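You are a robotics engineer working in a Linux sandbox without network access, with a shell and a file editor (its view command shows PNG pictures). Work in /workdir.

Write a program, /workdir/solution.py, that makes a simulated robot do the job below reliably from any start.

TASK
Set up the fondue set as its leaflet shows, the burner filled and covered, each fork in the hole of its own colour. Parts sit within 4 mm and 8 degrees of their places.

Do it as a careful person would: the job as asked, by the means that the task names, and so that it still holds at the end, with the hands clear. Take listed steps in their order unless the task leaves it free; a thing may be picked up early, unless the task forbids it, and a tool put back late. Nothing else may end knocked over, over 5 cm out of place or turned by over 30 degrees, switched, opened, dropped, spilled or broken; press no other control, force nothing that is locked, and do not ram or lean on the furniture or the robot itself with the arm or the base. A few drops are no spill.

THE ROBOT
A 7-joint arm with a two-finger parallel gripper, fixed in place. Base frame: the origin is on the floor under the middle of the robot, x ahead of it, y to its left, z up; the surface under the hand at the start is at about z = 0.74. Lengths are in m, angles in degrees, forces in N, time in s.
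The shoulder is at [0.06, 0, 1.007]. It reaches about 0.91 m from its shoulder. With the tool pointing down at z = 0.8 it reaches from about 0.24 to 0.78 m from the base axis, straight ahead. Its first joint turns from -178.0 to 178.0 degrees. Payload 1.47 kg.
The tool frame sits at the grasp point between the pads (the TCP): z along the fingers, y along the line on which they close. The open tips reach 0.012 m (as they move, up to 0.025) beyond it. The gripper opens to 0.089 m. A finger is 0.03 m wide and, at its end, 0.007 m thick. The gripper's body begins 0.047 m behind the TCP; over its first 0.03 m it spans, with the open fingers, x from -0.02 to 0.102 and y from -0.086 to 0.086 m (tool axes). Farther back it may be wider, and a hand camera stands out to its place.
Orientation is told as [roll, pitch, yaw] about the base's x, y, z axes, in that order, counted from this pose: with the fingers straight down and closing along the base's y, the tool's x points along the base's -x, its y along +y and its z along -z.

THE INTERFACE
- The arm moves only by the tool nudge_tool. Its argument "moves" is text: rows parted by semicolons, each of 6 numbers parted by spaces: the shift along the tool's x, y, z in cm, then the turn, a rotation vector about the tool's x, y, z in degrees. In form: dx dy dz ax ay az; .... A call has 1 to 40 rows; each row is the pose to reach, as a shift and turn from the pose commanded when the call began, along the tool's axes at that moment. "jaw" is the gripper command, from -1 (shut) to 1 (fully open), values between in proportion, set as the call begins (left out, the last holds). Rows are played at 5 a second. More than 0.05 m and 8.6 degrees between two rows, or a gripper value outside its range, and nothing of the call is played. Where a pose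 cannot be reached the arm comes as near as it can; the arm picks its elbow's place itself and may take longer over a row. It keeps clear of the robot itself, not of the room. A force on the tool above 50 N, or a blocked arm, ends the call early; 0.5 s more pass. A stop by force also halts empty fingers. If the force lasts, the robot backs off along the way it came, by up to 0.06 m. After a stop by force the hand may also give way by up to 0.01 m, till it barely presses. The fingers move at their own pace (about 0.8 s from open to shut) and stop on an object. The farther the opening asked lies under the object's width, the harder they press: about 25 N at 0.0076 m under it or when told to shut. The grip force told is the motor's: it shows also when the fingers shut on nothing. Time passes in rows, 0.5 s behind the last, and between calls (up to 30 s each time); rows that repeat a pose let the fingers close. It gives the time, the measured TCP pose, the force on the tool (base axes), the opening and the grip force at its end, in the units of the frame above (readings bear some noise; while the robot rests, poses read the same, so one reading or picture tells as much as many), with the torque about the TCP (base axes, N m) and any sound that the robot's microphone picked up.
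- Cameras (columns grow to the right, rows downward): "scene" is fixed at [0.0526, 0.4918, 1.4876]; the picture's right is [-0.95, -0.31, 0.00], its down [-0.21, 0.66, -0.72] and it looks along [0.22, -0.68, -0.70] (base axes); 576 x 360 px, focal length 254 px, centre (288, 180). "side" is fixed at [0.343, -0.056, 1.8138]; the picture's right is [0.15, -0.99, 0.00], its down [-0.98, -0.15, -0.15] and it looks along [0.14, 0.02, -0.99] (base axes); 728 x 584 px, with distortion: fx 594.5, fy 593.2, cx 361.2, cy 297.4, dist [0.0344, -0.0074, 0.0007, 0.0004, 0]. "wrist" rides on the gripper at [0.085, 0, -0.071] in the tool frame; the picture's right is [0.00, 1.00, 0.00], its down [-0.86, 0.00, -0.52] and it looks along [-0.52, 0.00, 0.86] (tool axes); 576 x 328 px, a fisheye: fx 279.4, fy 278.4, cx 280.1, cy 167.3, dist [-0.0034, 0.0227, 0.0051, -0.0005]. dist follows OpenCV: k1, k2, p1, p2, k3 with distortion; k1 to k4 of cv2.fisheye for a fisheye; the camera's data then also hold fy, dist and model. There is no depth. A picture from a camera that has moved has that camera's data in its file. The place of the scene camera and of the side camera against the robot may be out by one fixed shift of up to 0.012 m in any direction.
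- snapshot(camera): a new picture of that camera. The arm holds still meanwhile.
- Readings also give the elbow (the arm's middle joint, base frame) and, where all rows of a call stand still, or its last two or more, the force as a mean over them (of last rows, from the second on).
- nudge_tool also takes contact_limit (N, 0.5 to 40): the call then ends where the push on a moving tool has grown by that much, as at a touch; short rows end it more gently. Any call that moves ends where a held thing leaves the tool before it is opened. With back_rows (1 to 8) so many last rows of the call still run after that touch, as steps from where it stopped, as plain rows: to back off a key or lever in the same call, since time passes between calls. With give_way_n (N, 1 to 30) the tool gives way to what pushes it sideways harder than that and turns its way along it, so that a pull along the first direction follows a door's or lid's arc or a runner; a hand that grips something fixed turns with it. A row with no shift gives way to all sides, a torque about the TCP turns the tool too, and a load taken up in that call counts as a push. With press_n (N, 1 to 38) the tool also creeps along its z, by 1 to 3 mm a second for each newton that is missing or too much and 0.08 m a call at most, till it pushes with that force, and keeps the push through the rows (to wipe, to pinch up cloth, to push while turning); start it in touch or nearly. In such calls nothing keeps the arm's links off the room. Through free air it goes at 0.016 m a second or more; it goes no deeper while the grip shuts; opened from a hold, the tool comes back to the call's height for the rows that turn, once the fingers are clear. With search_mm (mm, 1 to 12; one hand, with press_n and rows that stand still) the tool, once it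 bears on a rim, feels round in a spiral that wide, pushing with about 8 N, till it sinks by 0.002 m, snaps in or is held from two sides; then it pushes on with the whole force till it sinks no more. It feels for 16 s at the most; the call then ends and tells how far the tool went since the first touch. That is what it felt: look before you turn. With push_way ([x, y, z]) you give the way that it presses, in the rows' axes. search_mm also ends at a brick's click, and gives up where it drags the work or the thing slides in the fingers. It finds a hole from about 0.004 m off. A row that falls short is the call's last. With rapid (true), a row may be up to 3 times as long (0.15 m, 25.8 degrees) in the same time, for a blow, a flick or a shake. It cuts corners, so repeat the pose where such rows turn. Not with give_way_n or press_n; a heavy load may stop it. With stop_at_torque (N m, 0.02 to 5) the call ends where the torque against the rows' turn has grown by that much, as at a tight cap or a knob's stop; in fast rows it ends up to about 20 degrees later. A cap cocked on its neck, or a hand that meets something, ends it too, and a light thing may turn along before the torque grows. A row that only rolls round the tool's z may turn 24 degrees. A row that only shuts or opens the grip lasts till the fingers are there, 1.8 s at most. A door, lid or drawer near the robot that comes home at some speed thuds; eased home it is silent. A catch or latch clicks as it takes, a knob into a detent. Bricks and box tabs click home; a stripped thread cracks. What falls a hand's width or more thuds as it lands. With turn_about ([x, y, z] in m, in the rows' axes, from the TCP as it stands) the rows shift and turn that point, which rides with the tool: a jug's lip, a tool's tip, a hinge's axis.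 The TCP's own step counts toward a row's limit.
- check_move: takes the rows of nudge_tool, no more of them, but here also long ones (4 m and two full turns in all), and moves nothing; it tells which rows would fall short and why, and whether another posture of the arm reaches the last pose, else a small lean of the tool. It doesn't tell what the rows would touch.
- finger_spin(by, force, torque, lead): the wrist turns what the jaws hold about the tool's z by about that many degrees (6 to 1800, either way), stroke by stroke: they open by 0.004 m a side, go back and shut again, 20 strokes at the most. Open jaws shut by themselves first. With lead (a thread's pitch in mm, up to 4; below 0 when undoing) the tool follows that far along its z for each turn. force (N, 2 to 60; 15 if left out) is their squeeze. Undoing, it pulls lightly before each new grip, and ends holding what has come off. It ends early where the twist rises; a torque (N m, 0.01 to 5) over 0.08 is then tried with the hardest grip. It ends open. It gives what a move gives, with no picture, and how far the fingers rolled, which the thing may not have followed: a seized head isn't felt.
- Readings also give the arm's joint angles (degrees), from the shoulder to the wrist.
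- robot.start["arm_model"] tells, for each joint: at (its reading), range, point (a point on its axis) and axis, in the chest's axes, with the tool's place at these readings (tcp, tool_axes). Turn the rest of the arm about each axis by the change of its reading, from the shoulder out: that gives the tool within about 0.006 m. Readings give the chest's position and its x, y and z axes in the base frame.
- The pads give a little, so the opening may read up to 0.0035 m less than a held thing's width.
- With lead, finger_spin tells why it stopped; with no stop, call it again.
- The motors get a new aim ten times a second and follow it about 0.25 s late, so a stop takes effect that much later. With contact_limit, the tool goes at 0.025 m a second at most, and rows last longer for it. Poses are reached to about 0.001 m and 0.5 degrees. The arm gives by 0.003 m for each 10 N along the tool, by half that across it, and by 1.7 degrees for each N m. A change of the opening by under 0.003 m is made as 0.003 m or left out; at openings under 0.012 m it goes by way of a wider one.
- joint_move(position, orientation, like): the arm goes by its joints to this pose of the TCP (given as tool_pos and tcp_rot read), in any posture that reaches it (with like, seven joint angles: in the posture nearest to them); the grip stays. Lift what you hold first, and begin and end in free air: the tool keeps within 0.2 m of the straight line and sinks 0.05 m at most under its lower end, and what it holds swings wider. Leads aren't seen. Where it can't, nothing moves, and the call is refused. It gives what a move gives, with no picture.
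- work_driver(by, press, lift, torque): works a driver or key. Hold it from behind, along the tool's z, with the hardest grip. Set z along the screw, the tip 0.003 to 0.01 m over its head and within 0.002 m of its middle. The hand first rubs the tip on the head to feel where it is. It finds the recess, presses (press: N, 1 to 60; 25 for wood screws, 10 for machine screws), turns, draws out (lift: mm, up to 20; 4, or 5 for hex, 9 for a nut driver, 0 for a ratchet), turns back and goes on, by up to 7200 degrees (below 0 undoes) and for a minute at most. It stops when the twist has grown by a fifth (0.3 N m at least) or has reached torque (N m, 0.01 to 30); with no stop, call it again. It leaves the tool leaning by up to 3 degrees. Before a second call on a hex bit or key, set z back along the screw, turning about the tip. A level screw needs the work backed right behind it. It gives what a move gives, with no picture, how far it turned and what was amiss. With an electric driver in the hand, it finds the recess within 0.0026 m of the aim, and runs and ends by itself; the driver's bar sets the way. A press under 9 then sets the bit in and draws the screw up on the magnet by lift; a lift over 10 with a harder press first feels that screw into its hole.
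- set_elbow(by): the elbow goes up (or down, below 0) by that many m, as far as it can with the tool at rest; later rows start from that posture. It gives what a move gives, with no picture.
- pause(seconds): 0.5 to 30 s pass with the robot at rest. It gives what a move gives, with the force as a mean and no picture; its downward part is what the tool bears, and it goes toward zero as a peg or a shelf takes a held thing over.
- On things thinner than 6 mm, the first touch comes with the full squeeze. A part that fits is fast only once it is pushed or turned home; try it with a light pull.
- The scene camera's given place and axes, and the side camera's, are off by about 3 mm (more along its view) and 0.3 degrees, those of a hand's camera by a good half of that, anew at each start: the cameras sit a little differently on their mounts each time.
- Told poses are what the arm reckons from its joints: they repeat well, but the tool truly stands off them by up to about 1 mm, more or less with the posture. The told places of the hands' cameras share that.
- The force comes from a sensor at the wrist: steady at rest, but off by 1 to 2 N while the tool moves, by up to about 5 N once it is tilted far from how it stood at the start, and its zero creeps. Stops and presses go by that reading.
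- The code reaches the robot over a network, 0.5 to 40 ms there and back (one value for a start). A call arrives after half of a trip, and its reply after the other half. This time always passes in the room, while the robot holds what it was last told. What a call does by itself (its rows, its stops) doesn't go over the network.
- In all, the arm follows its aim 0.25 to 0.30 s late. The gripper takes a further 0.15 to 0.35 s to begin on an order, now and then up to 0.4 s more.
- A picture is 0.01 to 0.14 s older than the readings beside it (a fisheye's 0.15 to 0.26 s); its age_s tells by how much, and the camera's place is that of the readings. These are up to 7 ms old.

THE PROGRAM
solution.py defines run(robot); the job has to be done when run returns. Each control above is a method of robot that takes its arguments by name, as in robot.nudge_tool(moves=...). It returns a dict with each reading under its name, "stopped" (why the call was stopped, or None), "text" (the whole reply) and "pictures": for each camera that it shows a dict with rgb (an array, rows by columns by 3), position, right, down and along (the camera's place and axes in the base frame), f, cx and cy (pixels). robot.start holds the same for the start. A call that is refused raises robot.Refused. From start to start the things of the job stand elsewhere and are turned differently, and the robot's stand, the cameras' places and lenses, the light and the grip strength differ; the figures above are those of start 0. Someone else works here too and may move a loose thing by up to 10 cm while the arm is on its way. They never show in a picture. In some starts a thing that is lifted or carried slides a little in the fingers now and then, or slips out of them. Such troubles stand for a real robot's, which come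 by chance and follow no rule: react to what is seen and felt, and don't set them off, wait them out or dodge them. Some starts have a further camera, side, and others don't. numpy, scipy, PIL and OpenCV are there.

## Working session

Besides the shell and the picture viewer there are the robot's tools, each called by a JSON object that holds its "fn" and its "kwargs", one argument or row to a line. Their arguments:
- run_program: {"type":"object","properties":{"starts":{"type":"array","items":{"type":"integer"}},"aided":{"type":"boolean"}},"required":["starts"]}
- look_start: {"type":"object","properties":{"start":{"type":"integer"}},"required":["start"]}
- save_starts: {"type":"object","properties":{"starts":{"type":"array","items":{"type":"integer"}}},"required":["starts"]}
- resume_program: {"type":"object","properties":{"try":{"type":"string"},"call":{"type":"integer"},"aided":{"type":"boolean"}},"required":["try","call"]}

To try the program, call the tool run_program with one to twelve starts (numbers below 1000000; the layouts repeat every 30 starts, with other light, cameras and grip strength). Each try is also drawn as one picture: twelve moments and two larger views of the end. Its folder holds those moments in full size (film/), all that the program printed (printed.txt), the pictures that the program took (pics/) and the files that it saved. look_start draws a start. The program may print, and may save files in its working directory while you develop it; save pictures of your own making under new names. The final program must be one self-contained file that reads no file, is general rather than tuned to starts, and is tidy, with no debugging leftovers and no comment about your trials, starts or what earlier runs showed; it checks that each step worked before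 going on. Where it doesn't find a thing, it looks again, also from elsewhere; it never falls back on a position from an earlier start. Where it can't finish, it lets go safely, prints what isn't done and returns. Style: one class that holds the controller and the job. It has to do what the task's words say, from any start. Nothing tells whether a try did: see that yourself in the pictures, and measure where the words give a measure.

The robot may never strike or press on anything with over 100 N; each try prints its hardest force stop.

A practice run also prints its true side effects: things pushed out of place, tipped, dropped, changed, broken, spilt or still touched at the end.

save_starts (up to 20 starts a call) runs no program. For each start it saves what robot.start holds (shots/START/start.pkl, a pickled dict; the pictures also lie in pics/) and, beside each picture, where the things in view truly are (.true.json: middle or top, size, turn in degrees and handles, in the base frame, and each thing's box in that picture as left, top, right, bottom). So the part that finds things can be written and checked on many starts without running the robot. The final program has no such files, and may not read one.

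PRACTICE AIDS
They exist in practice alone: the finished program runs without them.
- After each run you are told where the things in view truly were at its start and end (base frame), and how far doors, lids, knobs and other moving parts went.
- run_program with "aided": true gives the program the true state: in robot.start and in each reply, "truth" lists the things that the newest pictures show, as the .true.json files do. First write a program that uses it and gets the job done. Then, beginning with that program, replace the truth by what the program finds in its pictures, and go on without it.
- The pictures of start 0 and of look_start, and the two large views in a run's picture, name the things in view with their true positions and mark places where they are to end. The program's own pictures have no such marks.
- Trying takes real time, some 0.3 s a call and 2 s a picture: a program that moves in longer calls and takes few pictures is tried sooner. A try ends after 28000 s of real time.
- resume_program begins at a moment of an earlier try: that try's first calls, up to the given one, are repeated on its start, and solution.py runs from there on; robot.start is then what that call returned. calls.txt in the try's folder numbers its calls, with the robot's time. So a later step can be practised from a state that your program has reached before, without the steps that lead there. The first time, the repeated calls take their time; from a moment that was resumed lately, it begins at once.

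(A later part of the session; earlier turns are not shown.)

View /workdir/v/m.png

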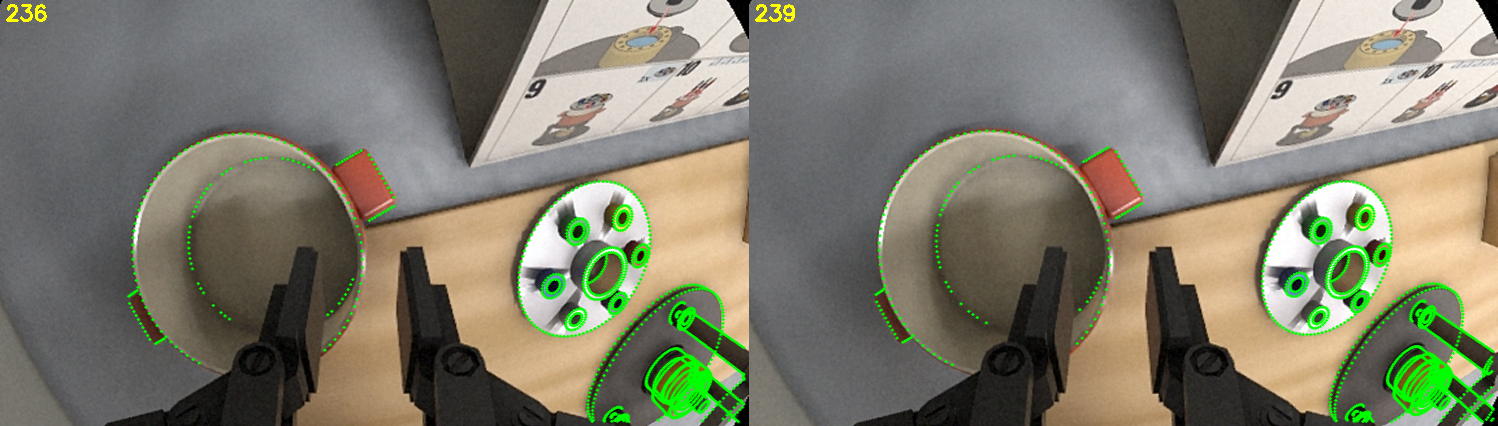

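```bash
cd /workdir; ls; cat cfg.json; wc -l src/*.py; cat src/d_plan.py
```

```text
__pycache__
base.py
build.sh
cal011.pkl
cal1.py
cal2.py
cal3.py
cfg.json
colstat.py
crop.py
crops.py
dbg.py
dev.py
dev_solution.py
devrun.py
e1.py
e2.py
e3.py
e4.py
e5.py
e6.py
e7.py
e8.py
e9.py
ed.py
ev.sh
explore1.py
geo.py
good_v4.py
kin.py
leaf.py
lib.py
mont.py
mounts.pkl
mp.py
orth.py
pics
runs
shots
smp.py
solution.py
src
src_c_old.py
src_v1
src_v2
src_v3
src_v4
start0
t1.py
t2.py
t3.py
t4.py
t_c2.py
t_c3.py
t_c4.py
t_cal.py
t_d.py
t_find.py
t_find.sh
t_fp.py
t_fs.py
t_g.py
t_g2.py
t_g3.py
t_g4.py
t_g5.py
t_g6.py
t_g7.py
t_l.py
t_l2.py
t_left.py
t_m.py
t_mem.py
t_n.py
t_o.py
t_one.py
t_plan.py
t_r.py
t_riv.py
t_seat.py
t_t.py
t_u.py
t_w.py
t_yaw.py
tab.py
tab.txt
v
{"noforks":1}
    7 src/0_head.py
   95 src/a_geom.py
  225 src/b_shapes.py
  367 src/c_vision.py
  234 src/d_plan.py
  601 src/e_job.py
 1529 total


# ---------------------------------------------------------------- reach and clearance

BODY = np.array([[(-22, -55, -100), (22, 55, -50)], [(-40, -40, -200), (40, 40, -75)],
                 [(30, -20, -125), (70, 20, -85)], [(66, -22, -110), (106, 22, -50)]]) / 1000
EYE = np.array([0.085, 0, -0.071])
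AMPLE = 0.03


def hand_points(width):
    """Points on the faces of the hand, in the tool frame; the parts behind the fingers get a wider berth."""
    points = []
    for i, box in enumerate([*finger_boxes(width), *BODY]):
        berth, spacing = (0.006, 0.022) if i >= 8 else (0.002, 0.013) if i % 4 > 1 else (0, 0.0065)
        low, high = box[0] - berth, box[1] + berth
        lattice = grid(*(np.linspace(a, b, int(np.ceil((b - a) / spacing - 0.2)) + 1) for a, b in zip(low, high)))
        points.append(lattice[(np.isclose(lattice, low) | np.isclose(lattice, high)).any(1)])
    return np.vstack(points)


def clearance(poses, points, things, ample=AMPLE):
    """For each pose, the least distance from the points that ride on it to the things, up to ample."""
    flat, gaps = np.float32(poses).reshape(-1, 4, 4), []
    bounds = [carry(thing.pose, thing.shape.skin) for thing in things]
    for some in np.array_split(flat, len(flat) // 400 + 1):
        world = carry(some, np.float32(points))
        low, high = world.min(1, initial=9), world.max(1, initial=-9)
        gap = np.full(world.shape[:2], ample, np.float32)
        for thing, corners in zip(things, bounds):
            a, b = corners.min(0) - ample, corners.max(0) + ample
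            rows = np.flatnonzero(((high > a) & (low < b)).all(1))
            i, j = np.nonzero(((world[rows] > a) & (world[rows] < b)).all(-1))
            gap[rows[i], j] = np.minimum(gap[rows[i], j], distance(thing, world[rows[i], j]))
        gaps.append(gap.min(1))
    return np.concatenate(gaps).reshape(poses.shape[:-2])


def bearing(poses):
    """The direction from the shoulder to these poses, in degrees."""
    return np.degrees(np.arctan2(poses[..., 1, 3], poses[..., 0, 3] - 0.06))


def arm_pose(arm, joints):
    """For rows of joint angles (radians): the tool's pose, and a point on each joint's axis and its direction."""
    link, pivots, axes = frame(np.zeros((len(joints), 3))), [], []
    for pivot, axis, angle in zip(arm.pivots, arm.axes, (joints - arm.rest).T):
        pivots.append(link[:, :3, :3] @ pivot + link[:, :3, 3])
        axes.append(link[:, :3, :3] @ axis)
        link = link @ frame(pivot, turn(np.outer(angle, axis))) @ frame(-pivot)
    return link @ arm.tool, np.stack(pivots, 1), np.stack(axes, 1)


def posture(arm, poses, things=(), easy=True):
    """Joint angles (degrees) for tool poses with the elbow up, and whether each is in (easy) reach and clear of things."""
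    goals = poses.reshape(-1, 4, 4)
    joints = np.tile([0, 0.5, 0, 1.7, 0, 1.2, 0], (len(goals), 1))
    joints[:, 0] = np.radians(bearing(goals))
    joints[:, 6] = np.radians(wrap(bearing(goals) - heading(goals[:, :3, :3] @ DOWN) + 180))
    live = np.arange(len(goals))
    for _ in range(20):
        tools, pivots, axes = arm_pose(arm, joints[live])
        miss = np.hstack([goals[live, :3, 3] - tools[:, :3, 3],
                          0.3 * turn_vector(goals[live, :3, :3] @ tools[:, :3, :3].transpose(0, 2, 1))])
        slopes = np.concatenate([np.cross(axes, tools[:, None, :3, 3] - pivots), 0.3 * axes], -1)
        slopes[:, 2] = 0
        step = (slopes @ np.linalg.solve(slopes.transpose(0, 2, 1) @ slopes + 1e-4 * np.eye(6), miss[..., None]))[..., 0]
        joints[live] += step * np.minimum(1, 0.4 / (abs(step).max(1, keepdims=True) + 1e-9))
        live = live[length(miss) > 0.001]
        if not len(live):
            break
    _, pivots, axes = arm_pose(arm, joints)
    joints = wrap(np.degrees(joints))
    stretch, twist, roll = (0.641, 105, 160) if easy else (0.646, 125, 173)
    fine = (length(pivots[:, 4] - pivots[:, 0]) < stretch) & (joints[:, 3] < 165) & (abs(joints[:, 4]) < twist)
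    fine &= (joints[:, 5] > 12) & (joints[:, 5] < 160) & (abs(joints[:, 6]) < roll)
    fine[live] = False
    links = np.stack([pivots[:, 4] - back * axes[:, 4] for back in (0, 0.06, 0.12, 0.18, 0.24)]
                     + [pivots[:, 6], pivots[:, 6] - 0.09 * axes[:, 6]], 1)
    for thing in things:
        fine &= distance(thing, links).min(1) > 0.07
    return joints.reshape(poses.shape[:-2] + (7,)), fine.reshape(poses.shape[:-2])


def between(start, goal, step=0.025, twist=0.0, ease=1.0, split=1):
    """Poses from start to goal, turning about the vertical by about twist degrees; one row may take split of them."""
    change = goal[:3, :3] @ start[:3, :3].T
    twist += wrap(heading(change) - twist)
    swing, shift = turn_vector(spin(-twist) @ change), goal[:3, 3] - start[:3, 3]
    turning = (abs(twist) + np.degrees(length(swing))) * max(ease, 1 / ease)
    t = np.linspace(0, 1, split * int(max(length(shift) / step, turning / 7.5) + 1) + 1)
    s = t ** ease if ease >= 1 else 1 - (1 - t) ** (1 / ease)
    return frame(start[:3, 3] + np.outer(t, shift), spin(s * twist) @ turn(np.outer(s, swing)) @ start[:3, :3])


def tracks(start, goal, twist):
    """Ways from start to goal, two poses to a row: straight, turning evenly, late or early; then bent toward the robot."""
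    straight = [between(start, goal, 0.025, twist, ease, 2) for ease in (1, 2, 0.5)]
    yield from straight
    halfway = straight[0][len(straight[0]) // 2]
    for bend in (0.1, 0.2):
        via = frame(polar(-bend, bearing(halfway))) @ halfway
        yield np.concatenate([between(start, via, 0.025, twist / 2, split=2), between(via, goal, 0.025, twist / 2, split=2)[1:]])


def cheapest_levels(costs, climb):
    """For costs by step and level: a level for each step, changing by climb at most, that costs least in all."""
    totals = costs.copy()
    for step in range(1, len(costs)):
        totals[step] += minimum_filter1d(totals[step - 1], 2 * climb + 1)
    levels = [totals[-1].argmin()]
    for row in totals[-2::-1]:
        low = max(levels[0] - climb, 0)
        levels.insert(0, low + row[low:levels[0] + climb + 1].argmin())
    return levels


def over(thing, pose, tools):
    """Tool poses just clear of a thing that has this pose, from which the open fingers slide straight to these grips."""
    ways = UP - tools[..., :3, 1] * tools[..., 2:3, 1]
    tops = ((carry(pose, thing.shape.skin) - tools[..., None, :3, 3]) * ways[..., None, :]).sum(-1).max(-1)
    return frame(ways * (tops[..., None] + 0.037)) @ tools


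def hidden(point, tools, things):
    """Whether things stand between a point and the camera, for each of these tool poses."""
    eyes = tools[:, :3, :3] @ EYE + tools[:, :3, 3]
    return sum(behind_shape(thing.shape, thing.pose, eyes, point) for thing in things) > np.zeros(len(tools))


# ---------------------------------------------------------------- the leaflet's steps

def top_grips(width, top, tips, rim):
    """Grips from above (tool poses in a part's frame) and their costs."""
    rows = grid(np.arange(0, 360, 15), [0, 10, -10, 20, -20, 30, -30, 42, -42, 55, -55], tips, sorted({rim, -rim}))
    azimuth, pitch, tip, radius = rows.T
    overlap = np.minimum(top - tip, 24)
    rotation = spin(azimuth - 90) @ DOWN @ spin(pitch, [0, 1, 0])
    pad = polar(radius, azimuth, tip + overlap / 2) + polar(0.005 * pitch * abs(pitch) * bool(rim), azimuth + 90)
    ahead = overlap / 2000 * np.cos(np.radians(pitch)) - finger_tip(width / 1000)
    return (frame(pad / 1000 + rotation[:, :, 2] * ahead[:, None], rotation),
            0.07 * abs(pitch) + 0.003 * pitch ** 2 + 8 * abs(tip - tips[0]) / (top - tips[0]))


def side_grips(width, heights, depth):
    """Grips for a rod that lies with its x axis up, with the finger tips that deep under its top."""
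    azimuth, pitch, height = grid([90, 270], [55, -55, 70, -70, 90, -90], heights).T
    rotation = spin(azimuth - 90) @ DOWN @ spin(pitch, [0, 1, 0])
    sine, cosine = abs(np.sin(np.radians(pitch))), np.cos(np.radians(pitch))
    ahead = (depth - width / 2 - 15 * cosine) / sine / 1000 - finger_tip(width / 1000)
    return (frame(np.outer(height, UP) / 1000 + rotation[:, :, 2] * ahead[:, None], rotation),
            20 + 0.1 * abs(abs(pitch) - 75) + 0.1 * abs(height - heights[0]))


def belt_grips(width, height):
    """Grips across a round part's diameter at one height, from all sides, to turn it over."""
    azimuth, pitch, depth, shift = grid(np.arange(0, 360, 30), np.arange(-180, 180, 10), [11, 5], [0, 7, -7]).T
    rotation = spin(azimuth) @ DOWN @ spin(pitch, [0, 1, 0])
    offset = np.c_[shift, 0 * shift, depth] / 1000 - UP * finger_tip(width / 1000)
    return frame(UP * height / 1000, rotation) @ frame(offset), 0.5 * (11 - depth) + 0.2 * abs(shift)


def end_grips(shape):
    """Grips by the two ends of a round part that lies on its side."""
    azimuth, roll, depth = grid(np.arange(0, 360, 15), [90, -90], [0.022, 0.014]).T
    rotation = spin(azimuth) @ spin(-90, [0, 1, 0]) @ spin(roll)
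    ahead = depth - shape.walls[0, 2] - finger_tip(shape.height)
    return frame(UP * shape.height / 2 + rotation[:, :, 2] * ahead[:, None], rotation), -300 * depth


def skirt_grips(width, radius, floor):
    """Slanting grips on the low wall under a part that lies upside down, with a corner of the finger tips at floor."""
    azimuth, pitch, side = grid(np.arange(0, 360, 30), [55, -55, 42, -42, 30, -30], [1, -1]).T
    corner = np.outer(np.sign(pitch), [-0.015, 0, 0]) + UP * finger_tip(width / 1000)
    return (frame(polar(side * radius, azimuth, floor) / 1000, spin(azimuth - 90) @ spin(pitch, [0, 1, 0])) @ frame(-corner),
            0.05 * abs(pitch))


def make_hold(width, openings, tilts, grips, costs):
    """A way to hold a part, and the tilts in which to lay it down from that, best first.

    None stands for its seat. Without tilts the part is only caged between the open fingers, to be shoved aside.
    """
    return Record(width=width / 1000, openings=(width + np.array(openings)) / 1000, tilts=tilts, grips=grips, costs=costs)


def make_part(name, shape, on, seat, depth, slack, width, top, tips, rim=0, sides=(), belt=(), skirt=(),
              openings=(20, 10), period=15, lowest=-7):
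    """A part to be set up, with sizes in mm.

    It goes on the part named on: its foot at the seat's x and y from that part and the seat's z above the
    board. It sinks in by depth and may be let go slack short of that; the hand feels for the seat down to
    lowest above it. Period is the turn that leaves it as good. It is gripped at its width, on its axis or at
    the radius rim, from its top down to one of tips (a rod also at one of the heights sides, and best on
    one of its twelve flats), with the fingers open by one of openings more. A part that can tumble is
    turned over by its belt (width, height, and the steep tilts at which it may be let go) or by its skirt
    (width, radius, floor).
    """
    grips, costs = top_grips(width, top, tips, rim)
    if sides:
        costs += 5 * np.cos(6 * np.arctan2(grips[:, 1, 1], grips[:, 0, 1])) ** 2
        grips, costs = map(np.concatenate, zip((grips, costs), side_grips(width, sides, width - 2.2)))
    holds = [make_hold(width, openings, [None] if belt else [None, 90 if sides else 0], grips, costs)]
    if sides:
        holds += [make_hold(width, [10], [], *side_grips(width, sides, depth)) for depth in (6, 3)]
    if skirt:
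        holds.append(make_hold(skirt[0], [14], [68, 76], *skirt_grips(*skirt)))
    if belt:
        holds.append(make_hold(belt[0], openings, [0, 15, 30, 45, *belt[2:]], *belt_grips(*belt[:2])))
    if belt and belt[0] == width:
        holds.append(make_hold(1000 * shape.height, openings, [90], *end_grips(shape)))
    return Record(name=name, shape=shape, on=on, seat=np.array(seat) / 1000, depth=depth / 1000, slack=slack / 1000,
                  lowest=lowest / 1000, period=period, holds=holds, hold=holds[0], closing=UP, pose=None, origin=None,
                  since=0, sure=False, placed=False)


def make_parts():
    """The parts in the order of the leaflet; of the forks, those that stand farthest from the rack go first."""
    parts = [make_part("burner cup", CUP, "plate", (0, 0, 9), 4.5, 2.2, 49.5, 24, (7, 10, 14), belt=(49.5, 12, 90)),
             make_part("fuel gel", GEL, "burner cup", (0, 0, 13), 21, 7, 41, 30, (17.5, 20, 22), belt=(41, 15, 90)),
             make_part("collar", COLLAR, "burner cup", (0, 0, 25.7), 18, 3, 57.3, 25, (4, 8, 13), belt=(57.3, 14, 90)),
             make_part("snuffer", SNUFFER, "collar", (0, 0, 45.3), 6, 2.5, 15.5, 24, (10.5, 13, 16), belt=(44.2, 6, 60, 135))]
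    parts += [make_part(f"leg {i + 1}", LEG, "plate", socket + [0, 0, 10], 11, 4, 16.8, 89, (62, 50),
                        sides=(58, 45, 72))
              for i, socket in enumerate(SOCKETS[[0, 2, 1]])]
    parts += [make_part("pot ring", RING, "plate", (0, 0, 99), 12, 4.5, 16, 11.6, (1.8, 3.5), rim=54, period=120),
              make_part("pot", POT, "pot ring", (0, 0, 104), 8, 4.8, 4.4, 67, (42, 48, 52), rim=55.2, openings=(20, 28, 12),
                        period=180),
              make_part("fork ring", FORK_RING, "pot", (0, 0, 164), 8, 3.8, 37, 27, (13.5, 16, 18), skirt=(2.3, 50.7, 5.7),
                        openings=(6.5,), period=360, lowest=2)]
    for i in (3, 4, 2, 5, 1, 0):
        parts.append(make_part(COLOURS[i] + " fork", fork_shape(COLOURS[i]), "fork ring", HOLES[i] + [0, 0, 117],
                               68, 8, 14.3, 131, (104, 92), sides=(100, 88, 114), openings=(14, 9), period=180))
    return parts
```

```bash
cd /workdir; sed -n 1,310p src/e_job.py
```

```text
# ---------------------------------------------------------------- the job

TABLE_Z = 0.74
FOUND = 0.4

# Where to look for an overview: x and y from the plate, distance, the hand's yaw and its outward tilt.
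SURVEY = [(0, 0, 0.30, 180, 20), (0, 0, 0.28, 90, 0), (0.11, 0.29, 0.34, 130, 20), (0.09, 0.27, 0.34, 220, 20),
          (0, 0, 0.28, 270, 0), (0.13, -0.11, 0.34, 250, 15), (0, 0, 0.28, 180, -10),
          (-0.03, -0.23, 0.30, 180, 10), (0.13, -0.26, 0.34, 100, 15)]

# Where to look for a lost part: x and y from the plate, and the hand's yaw.
SEARCH = [(0.13, -0.27, 90), (-0.08, -0.25, 150), (-0.08, -0.05, 230), (0.16, -0.04, 250), (0.16, 0.25, 180),
          (-0.06, 0.25, 180), (0.05, -0.2, 60)]

# Where to try a part in turn, in mm along and across the pads; at no offset it is measured first.
FEELING = [(0, 0), (0, 0), (2.5, 0), (-2.5, 0), (0, 2), (0, -2), (5, 0), (-5, 0), (0, 0),
           (2.5, 2), (-2.5, -2), (2.5, -2), (-2.5, 2), (7.5, 0), (-7.5, 0)]


class FondueJob:
    """The controller and the job. A step that goes wrong raises RuntimeError, and its part is tried again."""

    def __init__(self, robot):
        start, model = robot.start, robot.start["arm_model"]
        chest = frame(start["chest position"], np.transpose(start["chest axes"]))
        axes = np.array(model["axis"]) @ chest[:3, :3].T
        self.robot, self.troubles = robot, (RuntimeError, ValueError, robot.Refused)
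        self.arm = Record(rest=np.radians(model["at"]), pivots=carry(chest, np.array(model["point"])),
                          axes=axes / length(axes)[:, None],
                          tool=chest @ frame(model["tcp"], np.transpose(model["tool_axes"])))
        self.parts = {part.name: part for part in make_parts()}
        self.plate = Record(shape=PLATE, pose=None)
        self.ground, self.furniture, self.views = [self.plate], [], []
        self.held, self.in_hand, self.shots = None, None, 0
        self.read(start)
        self.aim, self.trust = self.tool, 0
        picture = start["pictures"]["wrist"]
        self.mount = frame((picture["position"] - self.tool[:3, 3]) @ camera_axes(picture))

    # ------------------------------------------------------------ moving

    def read(self, reply):
        rotation = Rotation.from_euler("xyz", reply["tcp_rot"], degrees=True).as_matrix() @ DOWN
        self.tool, self.width, self.joints = frame(reply["tool_pos"], rotation), reply["width"], reply["joint angles"]
        self.load = -reply["ft_force"][2]
        if self.held:
            self.held.pose = self.tool @ self.in_hand
        return reply

    def play(self, poses, **options):
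        """Moves the tool through poses in one call; tells why that stopped early, if it did."""
        steps = np.linalg.inv(self.aim) @ np.array(poses)
        rows = np.hstack([100 * steps[:, :3, 3], np.degrees(turn_vector(steps[:, :3, :3]))])
        moves = "; ".join(" ".join(f"{value:.4f}" for value in row) for row in rows)
        stopped = self.read(self.robot.nudge_tool(moves=moves, **options))["stopped"]
        miss = np.r_[self.tool[:3, 3] - poses[-1][:3, 3], turn_vector(self.tool[:3, :3] @ poses[-1][:3, :3].T)]
        self.trust = 0 if stopped or length(miss[:3]) > 0.003 or length(miss[3:]) > 0.03 else min(self.trust + 1, 5)
        self.aim = stepped(poses[-1], miss / max(self.trust, 1), poses[-1][:3, 3])
        if self.held and (self.width < 0.6 * self.held.hold.width or "left" in (stopped or "")):
            self.held = None
            raise RuntimeError("it slipped out of the fingers")
        return stopped

    def follow(self, poses):
        """Moves through free air along poses, the first of which is where the tool is."""
        for some in np.array_split(poses[1:], (len(poses) + 19) // 21):
            stopped = self.play(some)
            if stopped:
                raise RuntimeError(f"a move was {stopped}")

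    def move(self, goal, step=0.025):
        self.follow(between(self.aim, goal, step=step))

    def feel(self, goal):
        """Moves slowly straight to a goal, but only up to a touch; tells how far from it the tool stopped."""
        far = length(goal[:3, 3] - self.tool[:3, 3])
        self.play(between(self.aim, goal, step=max(0.001, far / 38))[1:], contact_limit=4)
        return length(goal[:3, 3] - self.tool[:3, 3])

    def set_jaw(self, width):
        for _ in range(3):
            self.play([self.aim] * 3, jaw=float(np.clip(width / 0.0445 - 1, -1, 1)))
            if not width or abs(self.width - width) < 0.003:
                break

    def things(self, *but):
        """All that is known to stand on the table."""
        things = [*self.ground, *self.furniture, *self.parts.values()]
        return [thing for thing in things if thing.pose is not None and not any(thing is b for b in but)]

    def route(self, goal):
        """A low, clear way to a goal; to and from its ends the tool goes vertically."""
        things, points = self.things(self.held), hand_points(self.width)
        things.append(Record(shape=BOARD, pose=raised(self.plate.pose, 0.018)))
        if self.held:
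            points = np.vstack([points, carry(self.in_hand, self.held.shape.skin)])
        twist = bearing(goal) - bearing(self.tool) - posture(self.arm, goal)[0][6] + self.joints[6]
        heights, best = np.arange(0, 0.3, 0.012), (0.001, None)
        for track in tracks(self.aim, goal, twist):
            poses = raised(track[:, None], heights)
            reached = posture(self.arm, poses, things, easy=False)[1]
            reached[:6, 0] = True
            gaps = clearance(poses, points, things, 0.02) * reached
            costs = np.where(gaps > 0.002, 4e4 * (0.02 - gaps) ** 2 + 10 * heights, 1e6)
            for climb in (1, 3):
                chosen = range(len(poses)), cheapest_levels(costs, climb)
                if gaps[chosen].min() / climb > best[0]:
                    best = gaps[chosen].min() / climb, poses[chosen][::2 if gaps[chosen].min() / climb > 0.012 else 1]
            if best[0] > 0.012:
                break
        if best[1] is None:
            raise RuntimeError("there is no clear way")
        return best[1]

    def travel(self, goal):
        stretch = self.route(goal)
        if stretch[0, 2, 3] > self.tool[2, 3] + 0.001:
            self.move(stretch[0], step=0.015)
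        self.follow(stretch)
        if stretch[-1, 2, 3] > goal[2, 3] + 0.001:
            self.move(goal, step=0.02)

    # ------------------------------------------------------------ seeing

    def look(self):
        self.play([self.aim] * 2)
        picture = self.robot.snapshot(camera="wrist")["pictures"]["wrist"]
        view = make_view(picture, self.tool, self.width, self.mount)
        if not self.held:
            self.views, self.shots = [*self.views[-9:], view], self.shots + 1
        return view

    def views_of(self, part):
        """Those of the last ten pictures that were taken since a part last moved."""
        return self.views[max(len(self.views) - (self.shots - part.since), 0):]

    def viewpoint(self, point, far, yaw, tilt, slant=0):
        """A tool pose that shows a point clear of the fingers, as near as can be to the yaw and outward tilt asked.

        With a slant the camera looks that much more from the side.
        """
        yaws, tilts, fars = grid(yaw + np.arange(-180, 180, 20), tilt + np.array([0, 10, 20, 30]), [far, far + 0.06]).T
        rotations = spin(tilts, polar(1, bearing(frame(point)) - 90)) @ spin(yaws) @ DOWN @ spin(-slant, [0, 1, 0])
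        sights = EYE + np.outer(fars, [-0.36, 0, 0.933])
        tools = frame(point - (rotations @ sights[..., None])[..., 0], rotations)
        costs = abs(yaws - yaw) + 1.5 * (tilts - tilt) + 800 * (fars - far)
        costs += 150 * hidden(point + 0.015 * UP, tools, [t for t in self.things() if distance(t, point, True) > 0.01])
        fine = posture(self.arm, tools, self.things())[1] & (clearance(tools, hand_points(self.width), self.things()) > 0.02)
        if not fine.any():
            raise RuntimeError("there is no place to look from")
        return tools[fine][costs[fine].argmin()]

    def look_at(self, point, far, yaw, tilt=0):
        self.travel(self.viewpoint(point, far, yaw, tilt))
        return self.look()

    def find_plate(self):
        """Finds the base plate, which stands fast on the board, from high above."""
        for y in (0.05, -0.25, 0.35):
            goal = self.viewpoint(np.array([0.6, y, TABLE_Z]), 0.46, 180, 20)
            turned = Rotation.from_matrix(goal[:3, :3] @ DOWN).as_euler("xyz", degrees=True)
            self.read(self.robot.joint_move(position=goal[:3, 3].tolist(), orientation=turned.tolist(),
                                            like=posture(self.arm, goal)[0].tolist()))
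            self.aim = self.tool
            spots = grid(np.arange(0.35, 0.85, 0.008), np.arange(y - 0.4, y + 0.4, 0.008), [TABLE_Z + 0.012])
            guesses = frame(spots[:, None], spin(np.arange(-60, 60, 15))).reshape(-1, 4, 4)
            for pose, mark in search(PLATE, guesses, [self.look()], [], 1):
                if mark > FOUND:
                    self.plate.pose = frame([*pose[:2, 3], TABLE_Z + 0.012], spin(wrap(heading(pose), 120)))
                    return
        raise LookupError("the base plate was not found")

    def calibrate(self):
        """Finds how the camera really sits on the hand, from the plate as seen from several sides."""
        plate, origin = self.plate.pose, np.zeros(3)

        def as_seen(x, view):
            camera = view.told @ self.mount @ stepped(np.eye(4), x[:, 6:], origin)
            return view.camera @ np.linalg.inv(camera) @ stepped(plate, x[:, :6], plate[:3, 3])

        views = [view for view in self.views if length(view.camera[:3, 3] - plate[:3, 3]) < 0.42]
        spread = np.array([0.004, 0.004, 0.0005, 0, 0, 0.02] + [0.002] * 3 + [0.004] * 3)
        x = adjust(PLATE, views, [], as_seen, spread, (8, 8, 6, 6, 5, 4, 4, 3, 3, 2.5, 2, 2))
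        self.mount, self.plate.pose = self.mount @ stepped(np.eye(4), x[6:], origin), stepped(plate, x[:6], plate[:3, 3])
        for view in self.views:
            view.camera = view.told @ self.mount

    def on_board(self, x, y, z=0.0):
        return carry(self.plate.pose, np.array([[x, y, z]]))[0]

    def survey(self):
        """Looks the whole board over and finds all that stands on it."""
        self.find_plate()
        for x, y, far, yaw, tilt in SURVEY:
            self.look_at(self.on_board(x, y, 0.008), far, yaw, tilt)
        self.calibrate()
        self.ground += [Record(shape=BOARD, pose=self.plate.pose), Record(shape=TABLE, pose=raised(self.plate.pose, -0.012))]
        spots = grid(np.arange(0.17, 0.36, 0.006), np.arange(-0.3, 0.3, 0.006), [-0.007])
        guesses = self.plate.pose @ frame(spots[:, None], spin(np.arange(-10, 11, 2)) @ spin(30, [0, 1, 0]))
        self.furniture = [Record(shape=LEAFLET, pose=pose)
                          for pose, mark in search(LEAFLET, guesses.reshape(-1, 4, 4), self.views, [], 2)[:1]]
        for shape, word in ((RACK, " fork"), (HOLDER, "leg ")):
            group = [part for part in self.parts.values() if word in part.name]
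            for part in group:
                self.find(part, bar=0.5)
            for part in group:
                self.locate(part)
            centre = np.mean([part.pose[:3, 3] for part in group], 0)
            self.furniture.append(Record(shape=shape, pose=frame(centre, self.plate.pose[:3, :3])))
        for name in ("pot", "fork ring", "pot ring", "fuel gel", "collar", "snuffer", "burner cup"):
            self.find(self.parts[name])

    def guesses(self, part, span):
        """Poses in which a part could rest: around its last place or, without a span, anywhere near the board."""
        shape, others, board = part.shape, self.things(part), self.plate.pose[2, 3]
        centre = middle(shape, part.pose) if span else self.on_board(0.03, 0)
        low, high = (np.r_[centre[:2] + side * np.array([span or 0.32, span or 0.5]), board - 0.013] for side in (-1, 1))
        if shape.slender and part.pose is None:
            return frame(grid(*(np.arange(a, b, 0.003) for a, b in zip(low[:2], high[:2])), [board + 0.003]))
        leans, stride = np.arange(0, 38, 7.5), 2 if shape.radius < 0.04 else 3
        if shape.slender:
            leans = np.r_[0, np.arange(48, 133, 6)]
        if part.origin is None:
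            poses = resting(shape, leans[leans < 45], self.ground, low, high + 0.04 * UP, stride)
            for other in others:
                poses = poses[distance(other, middle(shape, poses, 0.8), filled=True) > 0.002]
            return poses
        if len(shape.soles):
            leans = np.r_[leans, 180] if shape.period else np.arange(0, 181, 7.5)
        poses = resting(shape, leans, others, low, high + 0.09 * UP, stride)
        beneath = resting(shape, leans, self.ground, low, high + 0.09 * UP, stride)
        gaps = np.min([distance(other, middle(shape, beneath), filled=True) for other in self.things(part, *self.ground)], 0)
        beneath = beneath[(gaps > 0.005) & (gaps < shape.radius)]
        on_top = resting(shape, leans, others, self.on_board(-0.09, -0.09, 0.07), self.on_board(0.09, 0.09, 0.2), stride)
        return np.concatenate([poses, beneath, on_top[middle(shape, on_top)[:, 2] > board + 0.1]])

    def find(self, part, span=None, bar=FOUND):
        """Searches for a part in the pictures taken since it last moved; in doubt it is taken to be the right way up."""
        views, others = self.views_of(part), self.things(part)
        count = 2 if part.shape.period and part.origin is None else 6
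        found = search(part.shape, self.guesses(part, span), views, others, count)
        if span:
            found.append(settle(part.shape, part.pose, views, others, STEADY, FREE))
        if part.origin is None:
            found = [item for item in found if lean(item[0]) < 45]
        else:
            found += [settle(part.shape, pose, views, others, LEVEL, FREE) for pose in (part.origin, self.seat(part)[0])]
        pose, mark = max(found, key=lambda item: item[1] * (0.93 if lean(item[0]) > 125 else 1), default=(None, 0))
        part.sure = mark > 0 and mark > bar * (0.75 if on_side(pose) else 1)
        if part.sure:
            part.pose = pose
        return part.sure

    def inspect(self, part):
        """Finds a part anew from close by and from three sides; one that lies is seen from both its ends."""
        part.sure, way = False, np.degrees(np.arctan2(part.pose[1, 2], part.pose[0, 2])) % 180
        for yaw in way + np.array([0, 90, 180]) if on_side(part.pose) else (70, 180, 290):
            self.travel(self.viewpoint(middle(part.shape, part.pose), 0.17 + part.shape.radius, yaw, 0, slant=15))
            self.look_around(part)
        return self.find(part, 0.04)

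    def locate(self, part):
        """Makes sure of a part's place: looks around where it was, then all over the board, until it is found."""
        if part.sure or part.pose is None and self.find(part):
            return
        last, looks = part.pose, [(self.on_board(x, y, 0.01), yaw, None) for x, y, yaw in SEARCH]
        if last is not None:
            looks = [(middle(part.shape, last), yaw, 0.14) for yaw in (180, 90, 270)] + looks
        for point, yaw, span in looks:
            self.look_at(point, 0.28, yaw)
            if self.find(part, span, bar=0.3) and self.inspect(part):
                return
            part.pose = last
        raise LookupError(f"{part.name}: it was not found")

    def look_around(self, aim):
        """Takes a picture, refines the part aimed at, and finds anew the loose parts that are not where they were."""
        view = self.look()
        for part in sorted(self.parts.values(), key=lambda part: part is not aim):
            if part.placed or not part.sure:
                continue
            others, spread, bar = self.things(part), freedom(part.pose), 0.25 if on_side(part.pose) else 0.35
            mark, weight = quality(part.shape, part.pose, [view], others, tinted=False)
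            if weight > 0.5 and (mark < bar or part is aim):
                pose = fit(part.shape, part.pose, [view], others, LEVEL)
                if quality(part.shape, pose, [view], others, tinted=False)[0] < bar:
                    part.since = self.shots - 1
                    part.sure = self.find(part, 0.12) and part.origin is None
                elif part is aim:
                    earlier = best_views(part.shape, pose, self.views_of(part)[:-1], others)
                    views = [view, *earlier[:0 if spread is LEVEL else 3]]
                    part.pose = settle(part.shape, pose, views, others, spread, spread)[0]

    # ------------------------------------------------------------ planning a grip

    def seat(self, part, pull=0.0007):
        """The poses in which a part is set up: on its support as that really stands, pulled toward the plate's axis."""
        under, plate = self.parts.get(part.on, self.plate).pose, self.plate.pose
        off = plate[:2, 3] - under[:2, 3]
        centre = under[:2, 3] + off * pull / max(length(off), pull)
        position = np.r_[centre, plate[2, 3]] + spin(heading(under)) @ part.seat
        return frame(position, spin(heading(plate) + np.arange(0, 360, part.period)))

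    def judge(self, part, tools, opening, rise, own=()):
        """A cost for working at each of these tool poses with the fingers at an opening; infinite where it can't be done."""
        things, costs = self.things(part), np.full(len(tools), np.inf)
        joints, fine = posture(self.arm, tools, things)
        hand = np.vstack([hand_points(opening), hand_points(part.hold.width)])
```

```bash
cd /workdir; sed -n 310,601p src/e_job.py; cat t_w.py; cat ed.py
```

```text
        hand = np.vstack([hand_points(opening), hand_points(part.hold.width)])
        fine[fine] &= clearance(tools[fine], hand, self.ground, 0.002) > 0.001
        fine[fine] &= posture(self.arm, raised(tools[fine], rise), easy=False)[1]
        if own:
            fine[fine] &= clearance(tools[fine], hand_points(opening), own, 0.002) > 0.0008
        gaps = clearance(tools[fine], hand, self.things(part, *self.ground), 0.012)
        costs[fine] = np.where(gaps > 0.001, (0.012 - gaps) ** 2 * 1e5, np.inf)
        return costs + 0.04 * lean(tools[:, :3, :3] @ DOWN) + (joints[:, 6] / 130) ** 4 + 0.004 * abs(joints[:, 6]), joints

    def grip_options(self, part, pose):
        """The ways to take a part that has this pose, each with its cost, opening and the wrist's roll."""
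        hold, tools = part.hold, pose @ part.hold.grips
        usable = np.flatnonzero((lean(tools[:, :3, :3] @ DOWN) < 58) & (abs(tools[:, 2, 1]) < 0.6))
        usable = usable[posture(self.arm, over(part, pose, tools[usable]), easy=False)[1]]
        blind = hidden(middle(part.shape, pose, 1.8), raised(tools[usable], 0.04), self.things(part))
        cramped = ~posture(self.arm, raised(tools[usable], 0.14), easy=False)[1]
        handicaps, options = hold.costs[usable] + 4 * blind + 3 * cramped, {}
        for extra, opening in enumerate([*hold.openings, hold.width + 0.006]):
            costs, joints = self.judge(part, tools[usable], opening, max(part.depth + 0.02, 0.06),
                                       [Record(shape=part.shape, pose=pose)])
            costs += handicaps + 3 * extra + 0.003 * abs(joints[:, 6] - self.joints[6])
            for cost, i, roll in zip(costs, usable, joints[:, 6]):
                if cost < (options[i].cost if i in options else np.inf):
                    options[i] = Record(cost=cost, pose=pose, index=i, opening=opening, roll=roll)
        return list(options.values())

    def rests(self, part, tilt):
        """Poses in which a part may be laid down at this tilt, at two roomy places on the board; a rod's top toward the robot."""
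        spots = carry(self.plate.pose, grid(np.arange(-0.06, 0.16, 0.015), np.arange(-0.31, 0.32, 0.015), [0]))
        scores = clearance(frame(spots), 0.008 * UP[None], self.things(part, *self.ground[1:]), 0.1)
        scores -= 0.03 * length(spots - part.pose[:3, 3])
        first = spots[scores.argmax()]
        second = spots[(scores * (length(spots - first) > 0.08)).argmax()]
        ways, spins = grid(np.arange(-60, 61, 30) if part.shape.slender else np.arange(0, 360, 30),
                           np.arange(0, 360 if tilt else 1, 30)).T
        poses = frame(rotation=spin(ways) @ spin(-tilt, [0, 1, 0]) @ spin(spins)) @ frame(-UP * part.shape.height / 2)
        poses = raised(poses, -carry(poses, part.shape.skin)[..., 2].min(1))
        return np.concatenate([frame(spot) @ poses for spot in (first, second)])

    def best_grip(self, part, options, goals):
        """Of the ways to take a part, the one that best serves to bring it to one of these poses, and that pose."""
        least, best, options = np.inf, (None, None), sorted(options, key=lambda option: option.cost)
        for some in (options[first:first + 24] for first in range(0, len(options), 24)):
            costs, indices, rolls = map(np.array, zip(*((o.cost, o.index, o.roll) for o in some)))
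            if costs[0] + 2 > least:
                break
            ends = goals @ part.hold.grips[indices, None]
            steepest = 61 if part.shape.radius < 0.045 else 91
            i, j = np.nonzero((abs(ends[..., 2, 1]) < 0.1) & (lean(ends[..., :3, :3] @ DOWN) < steepest))
            extra, joints = self.judge(part, ends[i, j], part.hold.openings[-1], part.depth + 0.02)
            totals = costs[i] + extra + 0.005 * abs(joints[:, 6] - rolls[i])
            if totals.min(initial=np.inf) < least:
                least, best = totals.min(), (some[i[totals.argmin()]], goals[j[totals.argmin()]])
        return best

    def choose_grip(self, part):
        """A grip (tool pose in the part's frame, opening) that serves both to take a part and to set it up.

        Failing that, one to lay it down at a roomy place and as upright as can be (the pose for that comes third),
        or at last one to shove it.
        """
        shape, poses, fallen = part.shape, [part.pose], lean(part.pose) > 45
        if fallen:
            part.period = shape.period or 15
            poses += [flipped(shape, part.pose)] * (shape is LEG)
        if part.period == 15:
            poses = [pose @ frame(rotation=spin(np.degrees(np.arctan2(pose[2, 1], pose[2, 0]))
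                                                if 2 < lean(pose) < 178 else -heading(pose))) for pose in poses]
        for hold in part.holds[1:] if fallen and not shape.slender else part.holds:
            part.hold = hold
            options = [option for pose in poses for option in self.grip_options(part, pose)]
            option, rest = None if hold.tilts else min(options, key=lambda option: option.cost, default=None), None
            for tilt in hold.tilts:
                if not option and tilt is None:
                    option = self.best_grip(part, options, raised(self.seat(part), part.slack))[0]
                elif not option:
                    option, rest = self.best_grip(part, options, self.rests(part, tilt))
            if option:
                part.pose, part.closing = option.pose, hold.grips[option.index, :3, 1]
                return hold.grips[option.index], option.opening, rest
        raise RuntimeError("there is no room to grip it")

    def choose_seat(self, part):
        """Of the poses in which the held part is set up, the handiest."""
        seats = self.seat(part)
        costs, joints = self.judge(part, raised(seats, part.slack) @ np.linalg.inv(self.in_hand), part.hold.openings[-1],
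                                   part.depth + 0.02)
        if costs.min() == np.inf:
            raise RuntimeError("it sits too badly in the fingers")
        return seats[(costs + 0.02 * abs(joints[:, 6] - self.joints[6])).argmin()]

    # ------------------------------------------------------------ the steps

    def approach(self, part):
        """Brings the open hand just over a part, following it if it is moved; gives the grip and any detour."""
        for _ in range(5):
            self.locate(part)
            grip, opening, rest = self.choose_grip(part)
            planned = middle(part.shape, part.pose)
            if abs(self.width - opening) > 0.002:
                self.set_jaw(opening)
            high = raised(over(part, part.pose, part.pose @ grip), np.array([0.06, 0.03, 0]))
            self.travel(high[posture(self.arm, high, easy=False)[1].argmax()])
            for near in (False, True):
                if near:
                    self.move(over(part, part.pose, part.pose @ grip), step=0.01)
                self.look_around(part)
                room = clearance(part.pose @ grip, hand_points(opening), self.things(part, *self.ground))
                if not part.sure or length(middle(part.shape, part.pose) - planned) > 0.006 or room < 0:
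                    break
            else:
                return grip, rest
        raise RuntimeError("it does not stay where it was seen")

    def straddle(self, part, grip):
        """Lowers the open fingers to both sides of a part."""
        self.move(over(part, part.pose, part.pose @ grip))
        if self.feel(part.pose @ grip) > 0.0025:
            raise RuntimeError("the fingers met something")

    def shove(self, part):
        """Pushes a rod that lies between the open fingers aside, to where it has most room."""
        shifts = frame(np.outer([-0.035, -0.022, 0.022, 0.035], self.aim[:3, 1] * [1, 1, 0]))
        room = clearance(frame(carry(shifts @ part.pose, rod(0, part.shape.height, 8))), AXIS, self.things(part, *self.ground[1:]))
        fine = clearance(shifts @ self.aim, hand_points(self.width), self.things(part)) > 0
        self.feel(shifts[(room.mean(1) + room.min(1) + fine).argmax()] @ self.aim)
        self.draw_off(part)

    def pick(self, part, grip):
        opening = self.width
        self.set_jaw(0)
        if not -0.003 < self.width - part.hold.width < (0.007 if part.shape is POT else 0.003):
            self.set_jaw(opening)
            raise RuntimeError("the grip missed")
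        part.origin, self.held, self.in_hand = part.pose, part, np.linalg.inv(grip)
        self.move(raised(self.aim, 0.016), step=0.006)

    def lay_down(self, rest):
        tool = rest @ np.linalg.inv(self.in_hand)
        self.travel(raised(tool, 0.022))
        self.feel(raised(tool, -0.008))
        self.let_go()

    def plain_spot(self, part):
        """A tool pose nearby from which the held part shows against bare wood or table."""
        points = carry(self.in_hand, part.shape.skin)
        sights = points[::len(points) // 10 + 1] - EYE
        rays = EYE + np.multiply.outer(np.arange(0.1, 0.6, 0.02), sights / length(sights)[:, None]).reshape(-1, 3)
        far, angle = grid([0.06, 0.1, 0.14, 0.18], np.arange(0, 360, 20)).T
        tools, things = frame(polar(far, angle, 0.015)) @ self.aim, self.things(part, *self.ground[1:])
        room = clearance(tools, np.vstack([points, hand_points(self.width)]), things, 0.02)
        scores = clearance(tools, rays, things, 0.02) + 3 * room - 0.03 * far + posture(self.arm, tools, things)[1]
        return tools[scores.argmax()]

    def gauge(self, part, doubt):
        """Measures where the held part's support stands and how the part sits in the fingers, twice if in doubt."""
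        view, under = self.look(), self.parts.get(part.on, self.plate)
        if part.shape is POT and self.load < 2.5:
            self.held = None
            raise RuntimeError("it no longer hangs in the fingers")
        pose, others = in_grip(part.shape, self.in_hand, [riding(view)]), self.things(under)
        if quality(under.shape, under.pose, [view], others)[1] > 0.8:
            under.pose = fit(under.shape, under.pose, [view], others, STEADY)
            if under is not self.plate and quality(under.shape, under.pose, [view], others, tinted=False)[0] < 0.3:
                under.pose = settle(under.shape, under.pose, [view], others, STEADY, LEVEL)[0]
        if doubt or length(((self.tool @ pose) - part.pose)[:2, 3]) > 0.0025:
            self.travel(self.plain_spot(part))
            pose = in_grip(part.shape, self.in_hand, [riding(view), riding(self.look())])
        self.in_hand, part.pose = pose, self.tool @ pose

    def place(self, part, target):
        """Carries the held part over the pose that target() tells, and feels it in."""
        hover = part.depth + 0.017
        self.travel(raised(target(), hover) @ np.linalg.inv(self.in_hand))
        for attempt, (along, across) in enumerate(np.array(FEELING) / 1000):
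            if not (along or across):
                self.gauge(part, doubt=attempt > 0)
                aim = target() @ np.linalg.inv(self.in_hand)
                if length(raised(aim, hover)[:3, 3] - self.tool[:3, 3]) > 0.025:
                    self.travel(raised(aim, hover))
            goal = frame(along * np.cross(aim[:3, 1], UP) + across * aim[:3, 1]) @ aim
            self.move(raised(goal, hover), step=0.01)
            self.move(raised(goal, part.depth + 0.006), step=0.004)
            self.feel(raised(goal, part.lowest))
            short = self.tool[2, 3] - goal[2, 3]
            if -0.006 < short < part.slack:
                self.move(raised(goal, short + 0.0003))
                return
            self.move(raised(goal, hover), step=0.01)
        raise RuntimeError("it does not go in")

    def centre(self, part):
        """With a part seated and still held, draws it and its support to the plate's axis if they stand off it."""
        shift = (self.seat(part, pull=1) - self.seat(part))[0, :3, 3]
        if length(shift) > 0.001 and not part.shape.slender:
            under = self.parts[part.on]
            self.move(frame(shift) @ self.aim, step=0.001)
            under.pose = frame(shift) @ under.pose

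    def let_go(self):
        """Opens the fingers; a fork ring on its edge topples toward them, so they back out from under it."""
        part, self.held = self.held, None
        self.set_jaw(part.hold.openings[-1])
        if part.shape is FORK_RING and lean(part.pose) > 45:
            self.move(self.aim @ frame(-0.07 * UP), step=0.006)
        self.draw_off(part)

    def draw_off(self, part):
        """Draws the fingers up clear of a part, which then has to be looked at anew."""
        top = carry(part.pose, part.shape.skin)[:, 2].max()
        self.move(raised(self.aim, top + 0.04 - self.tool[2, 3]), step=0.008)
        part.since, part.sure = self.shots, False

    def check(self, part, tolerance):
        """Looks whether a part sits in its seat, from a second side if the first leaves doubt."""
        seats = self.seat(part, pull=0.0007 if part.shape.slender else 1)
        seat = seats[abs(wrap(heading(seats) - heading(part.pose))).argmin()]
        high = raised(self.aim, np.array([0.05, 0.025]))
        for stop in high[posture(self.arm, high)[1]][:1]:
            self.move(stop)
        views, others = [self.look()], self.things(part)
        for _ in range(2):
            pose = settle(part.shape, seat, views, others, LEVEL, LEVEL)[0]
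            mark = quality(part.shape, pose, views, others, tinted=False)[0]
            if mark > 0.35 and length(pose[:3, 3] - seat[:3, 3]) < tolerance and abs(wrap(heading(pose) - heading(seat))) < 5:
                part.pose, part.placed = pose, True
                return
            if len(views) == 1:
                views.append(self.look_at(middle(part.shape, seat), 0.22, 180 + 70 * np.sign(self.joints[6])))
        raise RuntimeError("it does not sit in its place")

    def recover(self, part):
        """After a step went wrong: puts back what is held, and draws the hand up."""
        if self.held:
            try:
                self.place(part, lambda: part.origin)
            except self.troubles as trouble:
                print(f"{part.name}: while putting it back, {trouble}")
                for _ in range(8):
                    if not self.held or self.feel(raised(self.aim, -0.04)) > 0.002:
                        break
        if self.held:
            self.let_go()
        self.set_jaw(max(self.width, part.hold.openings[-1]))
        if clearance(self.tool, hand_points(self.width), self.things()) < 0.025:
            self.play(between(self.aim, raised(self.aim, 0.05), 0.01)[1:])
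        part.since, part.sure = self.shots, False

    def attempt(self, part, tolerance):
        """Sets a part up, or only brings it to where it can be gripped for that."""
        grip, rest = self.approach(part)
        self.straddle(part, grip)
        if not part.hold.tilts:
            self.shove(part)
        elif rest is not None:
            self.pick(part, grip)
            self.lay_down(rest)
        else:
            self.pick(part, grip)
            self.place(part, lambda: self.choose_seat(part))
            self.centre(part)
            self.let_go()
            self.check(part, tolerance)

    def set_up(self, part):
        """Tries a part until it is seen in its place; after a trouble, another side of it is preferred for the grip."""
        for count in range(12):
            try:
                self.attempt(part, 0.0027 if count < 3 else 0.0036)
            except self.troubles as trouble:
                print(f"{part.name}: {trouble}")
                part.hold.costs += 2 * (part.hold.grips[:, :3, 1] @ part.closing > 0.9)
                try:
                    self.recover(part)
                except self.troubles:
                    self.recover(part)
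            if part.placed:
                return
        raise RuntimeError(f"{part.name}: it could not be set up")

    def run(self):
        try:
            self.survey()
            for part in self.parts.values():
                self.set_up(part)
            print("The fondue set is set up.")
        except (LookupError, *self.troubles) as trouble:
            print(f"Stopped: {trouble}. Not done: {', '.join(p.name for p in self.parts.values() if not p.placed)}.")


def run(robot):
    FondueJob(robot).run()
from t_r import *
j=at_snap('042_start104',239); p=j.parts['pot']; S=snaps('042_start104'); p.pose=S[min(n for n in S if n>239)]['parts']['pot'][0]
tool=frame([.7693,.2752,.8248],Rotation.from_euler('xyz',[4.1,15.8,169.4],degrees=True).as_matrix()@DOWN); j.held=p; j.in_hand=np.linalg.inv(tool)@p.pose; teleport(j,raised(tool,.016),.0065)
P=raised(j.aim,np.arange(0,.12,.012)); pts=carry(j.in_hand,p.shape.skin); T=j.things(p)
print('reach',posture(j.arm,P,easy=False)[1]*1,'with things',posture(j.arm,P,T,easy=False)[1]*1)
for nm,t in [('leaflet',j.furniture[0]),('board+',Record(shape=BOARD,pose=raised(j.plate.pose,.018))),('fork ring',j.parts['fork ring'])]: print(nm,'pot',(1000*clearance(P,pts,[t])).round(1),'hand',(1000*clearance(P,hand_points(.0065),[t])).round())
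print(j.furniture[0].pose[:3,3],heading(j.furniture[0].pose),lean(j.furniture[0].pose))
import re
A,B,C,D,E=['/workdir/src/'+f for f in ('a_geom.py','b_shapes.py','c_vision.py','d_plan.py','e_job.py')]
def sub(f,a,b):
    s=open(f).read(); assert s.count(a)==1,(f,s.count(a),a); open(f,'w').write(s.replace(a,b))
def fn(f,name,new):
    """replace a function or method by name"""
    s=open(f).read(); m=re.search(r'^( *)def '+name+r'\(',s,flags=re.M); assert m,name
    ind=m.group(1); end=re.compile(r'\n\n+(?= {0,%d}\S)'%len(ind)).search(s,m.end()); end=end.start() if end else len(s.rstrip('\n'))
    new=new.strip('\n')
    open(f,'w').write(s[:m.start()]+new+s[end:] if new else s[:m.start()]+s[end:].lstrip('\n'))
```

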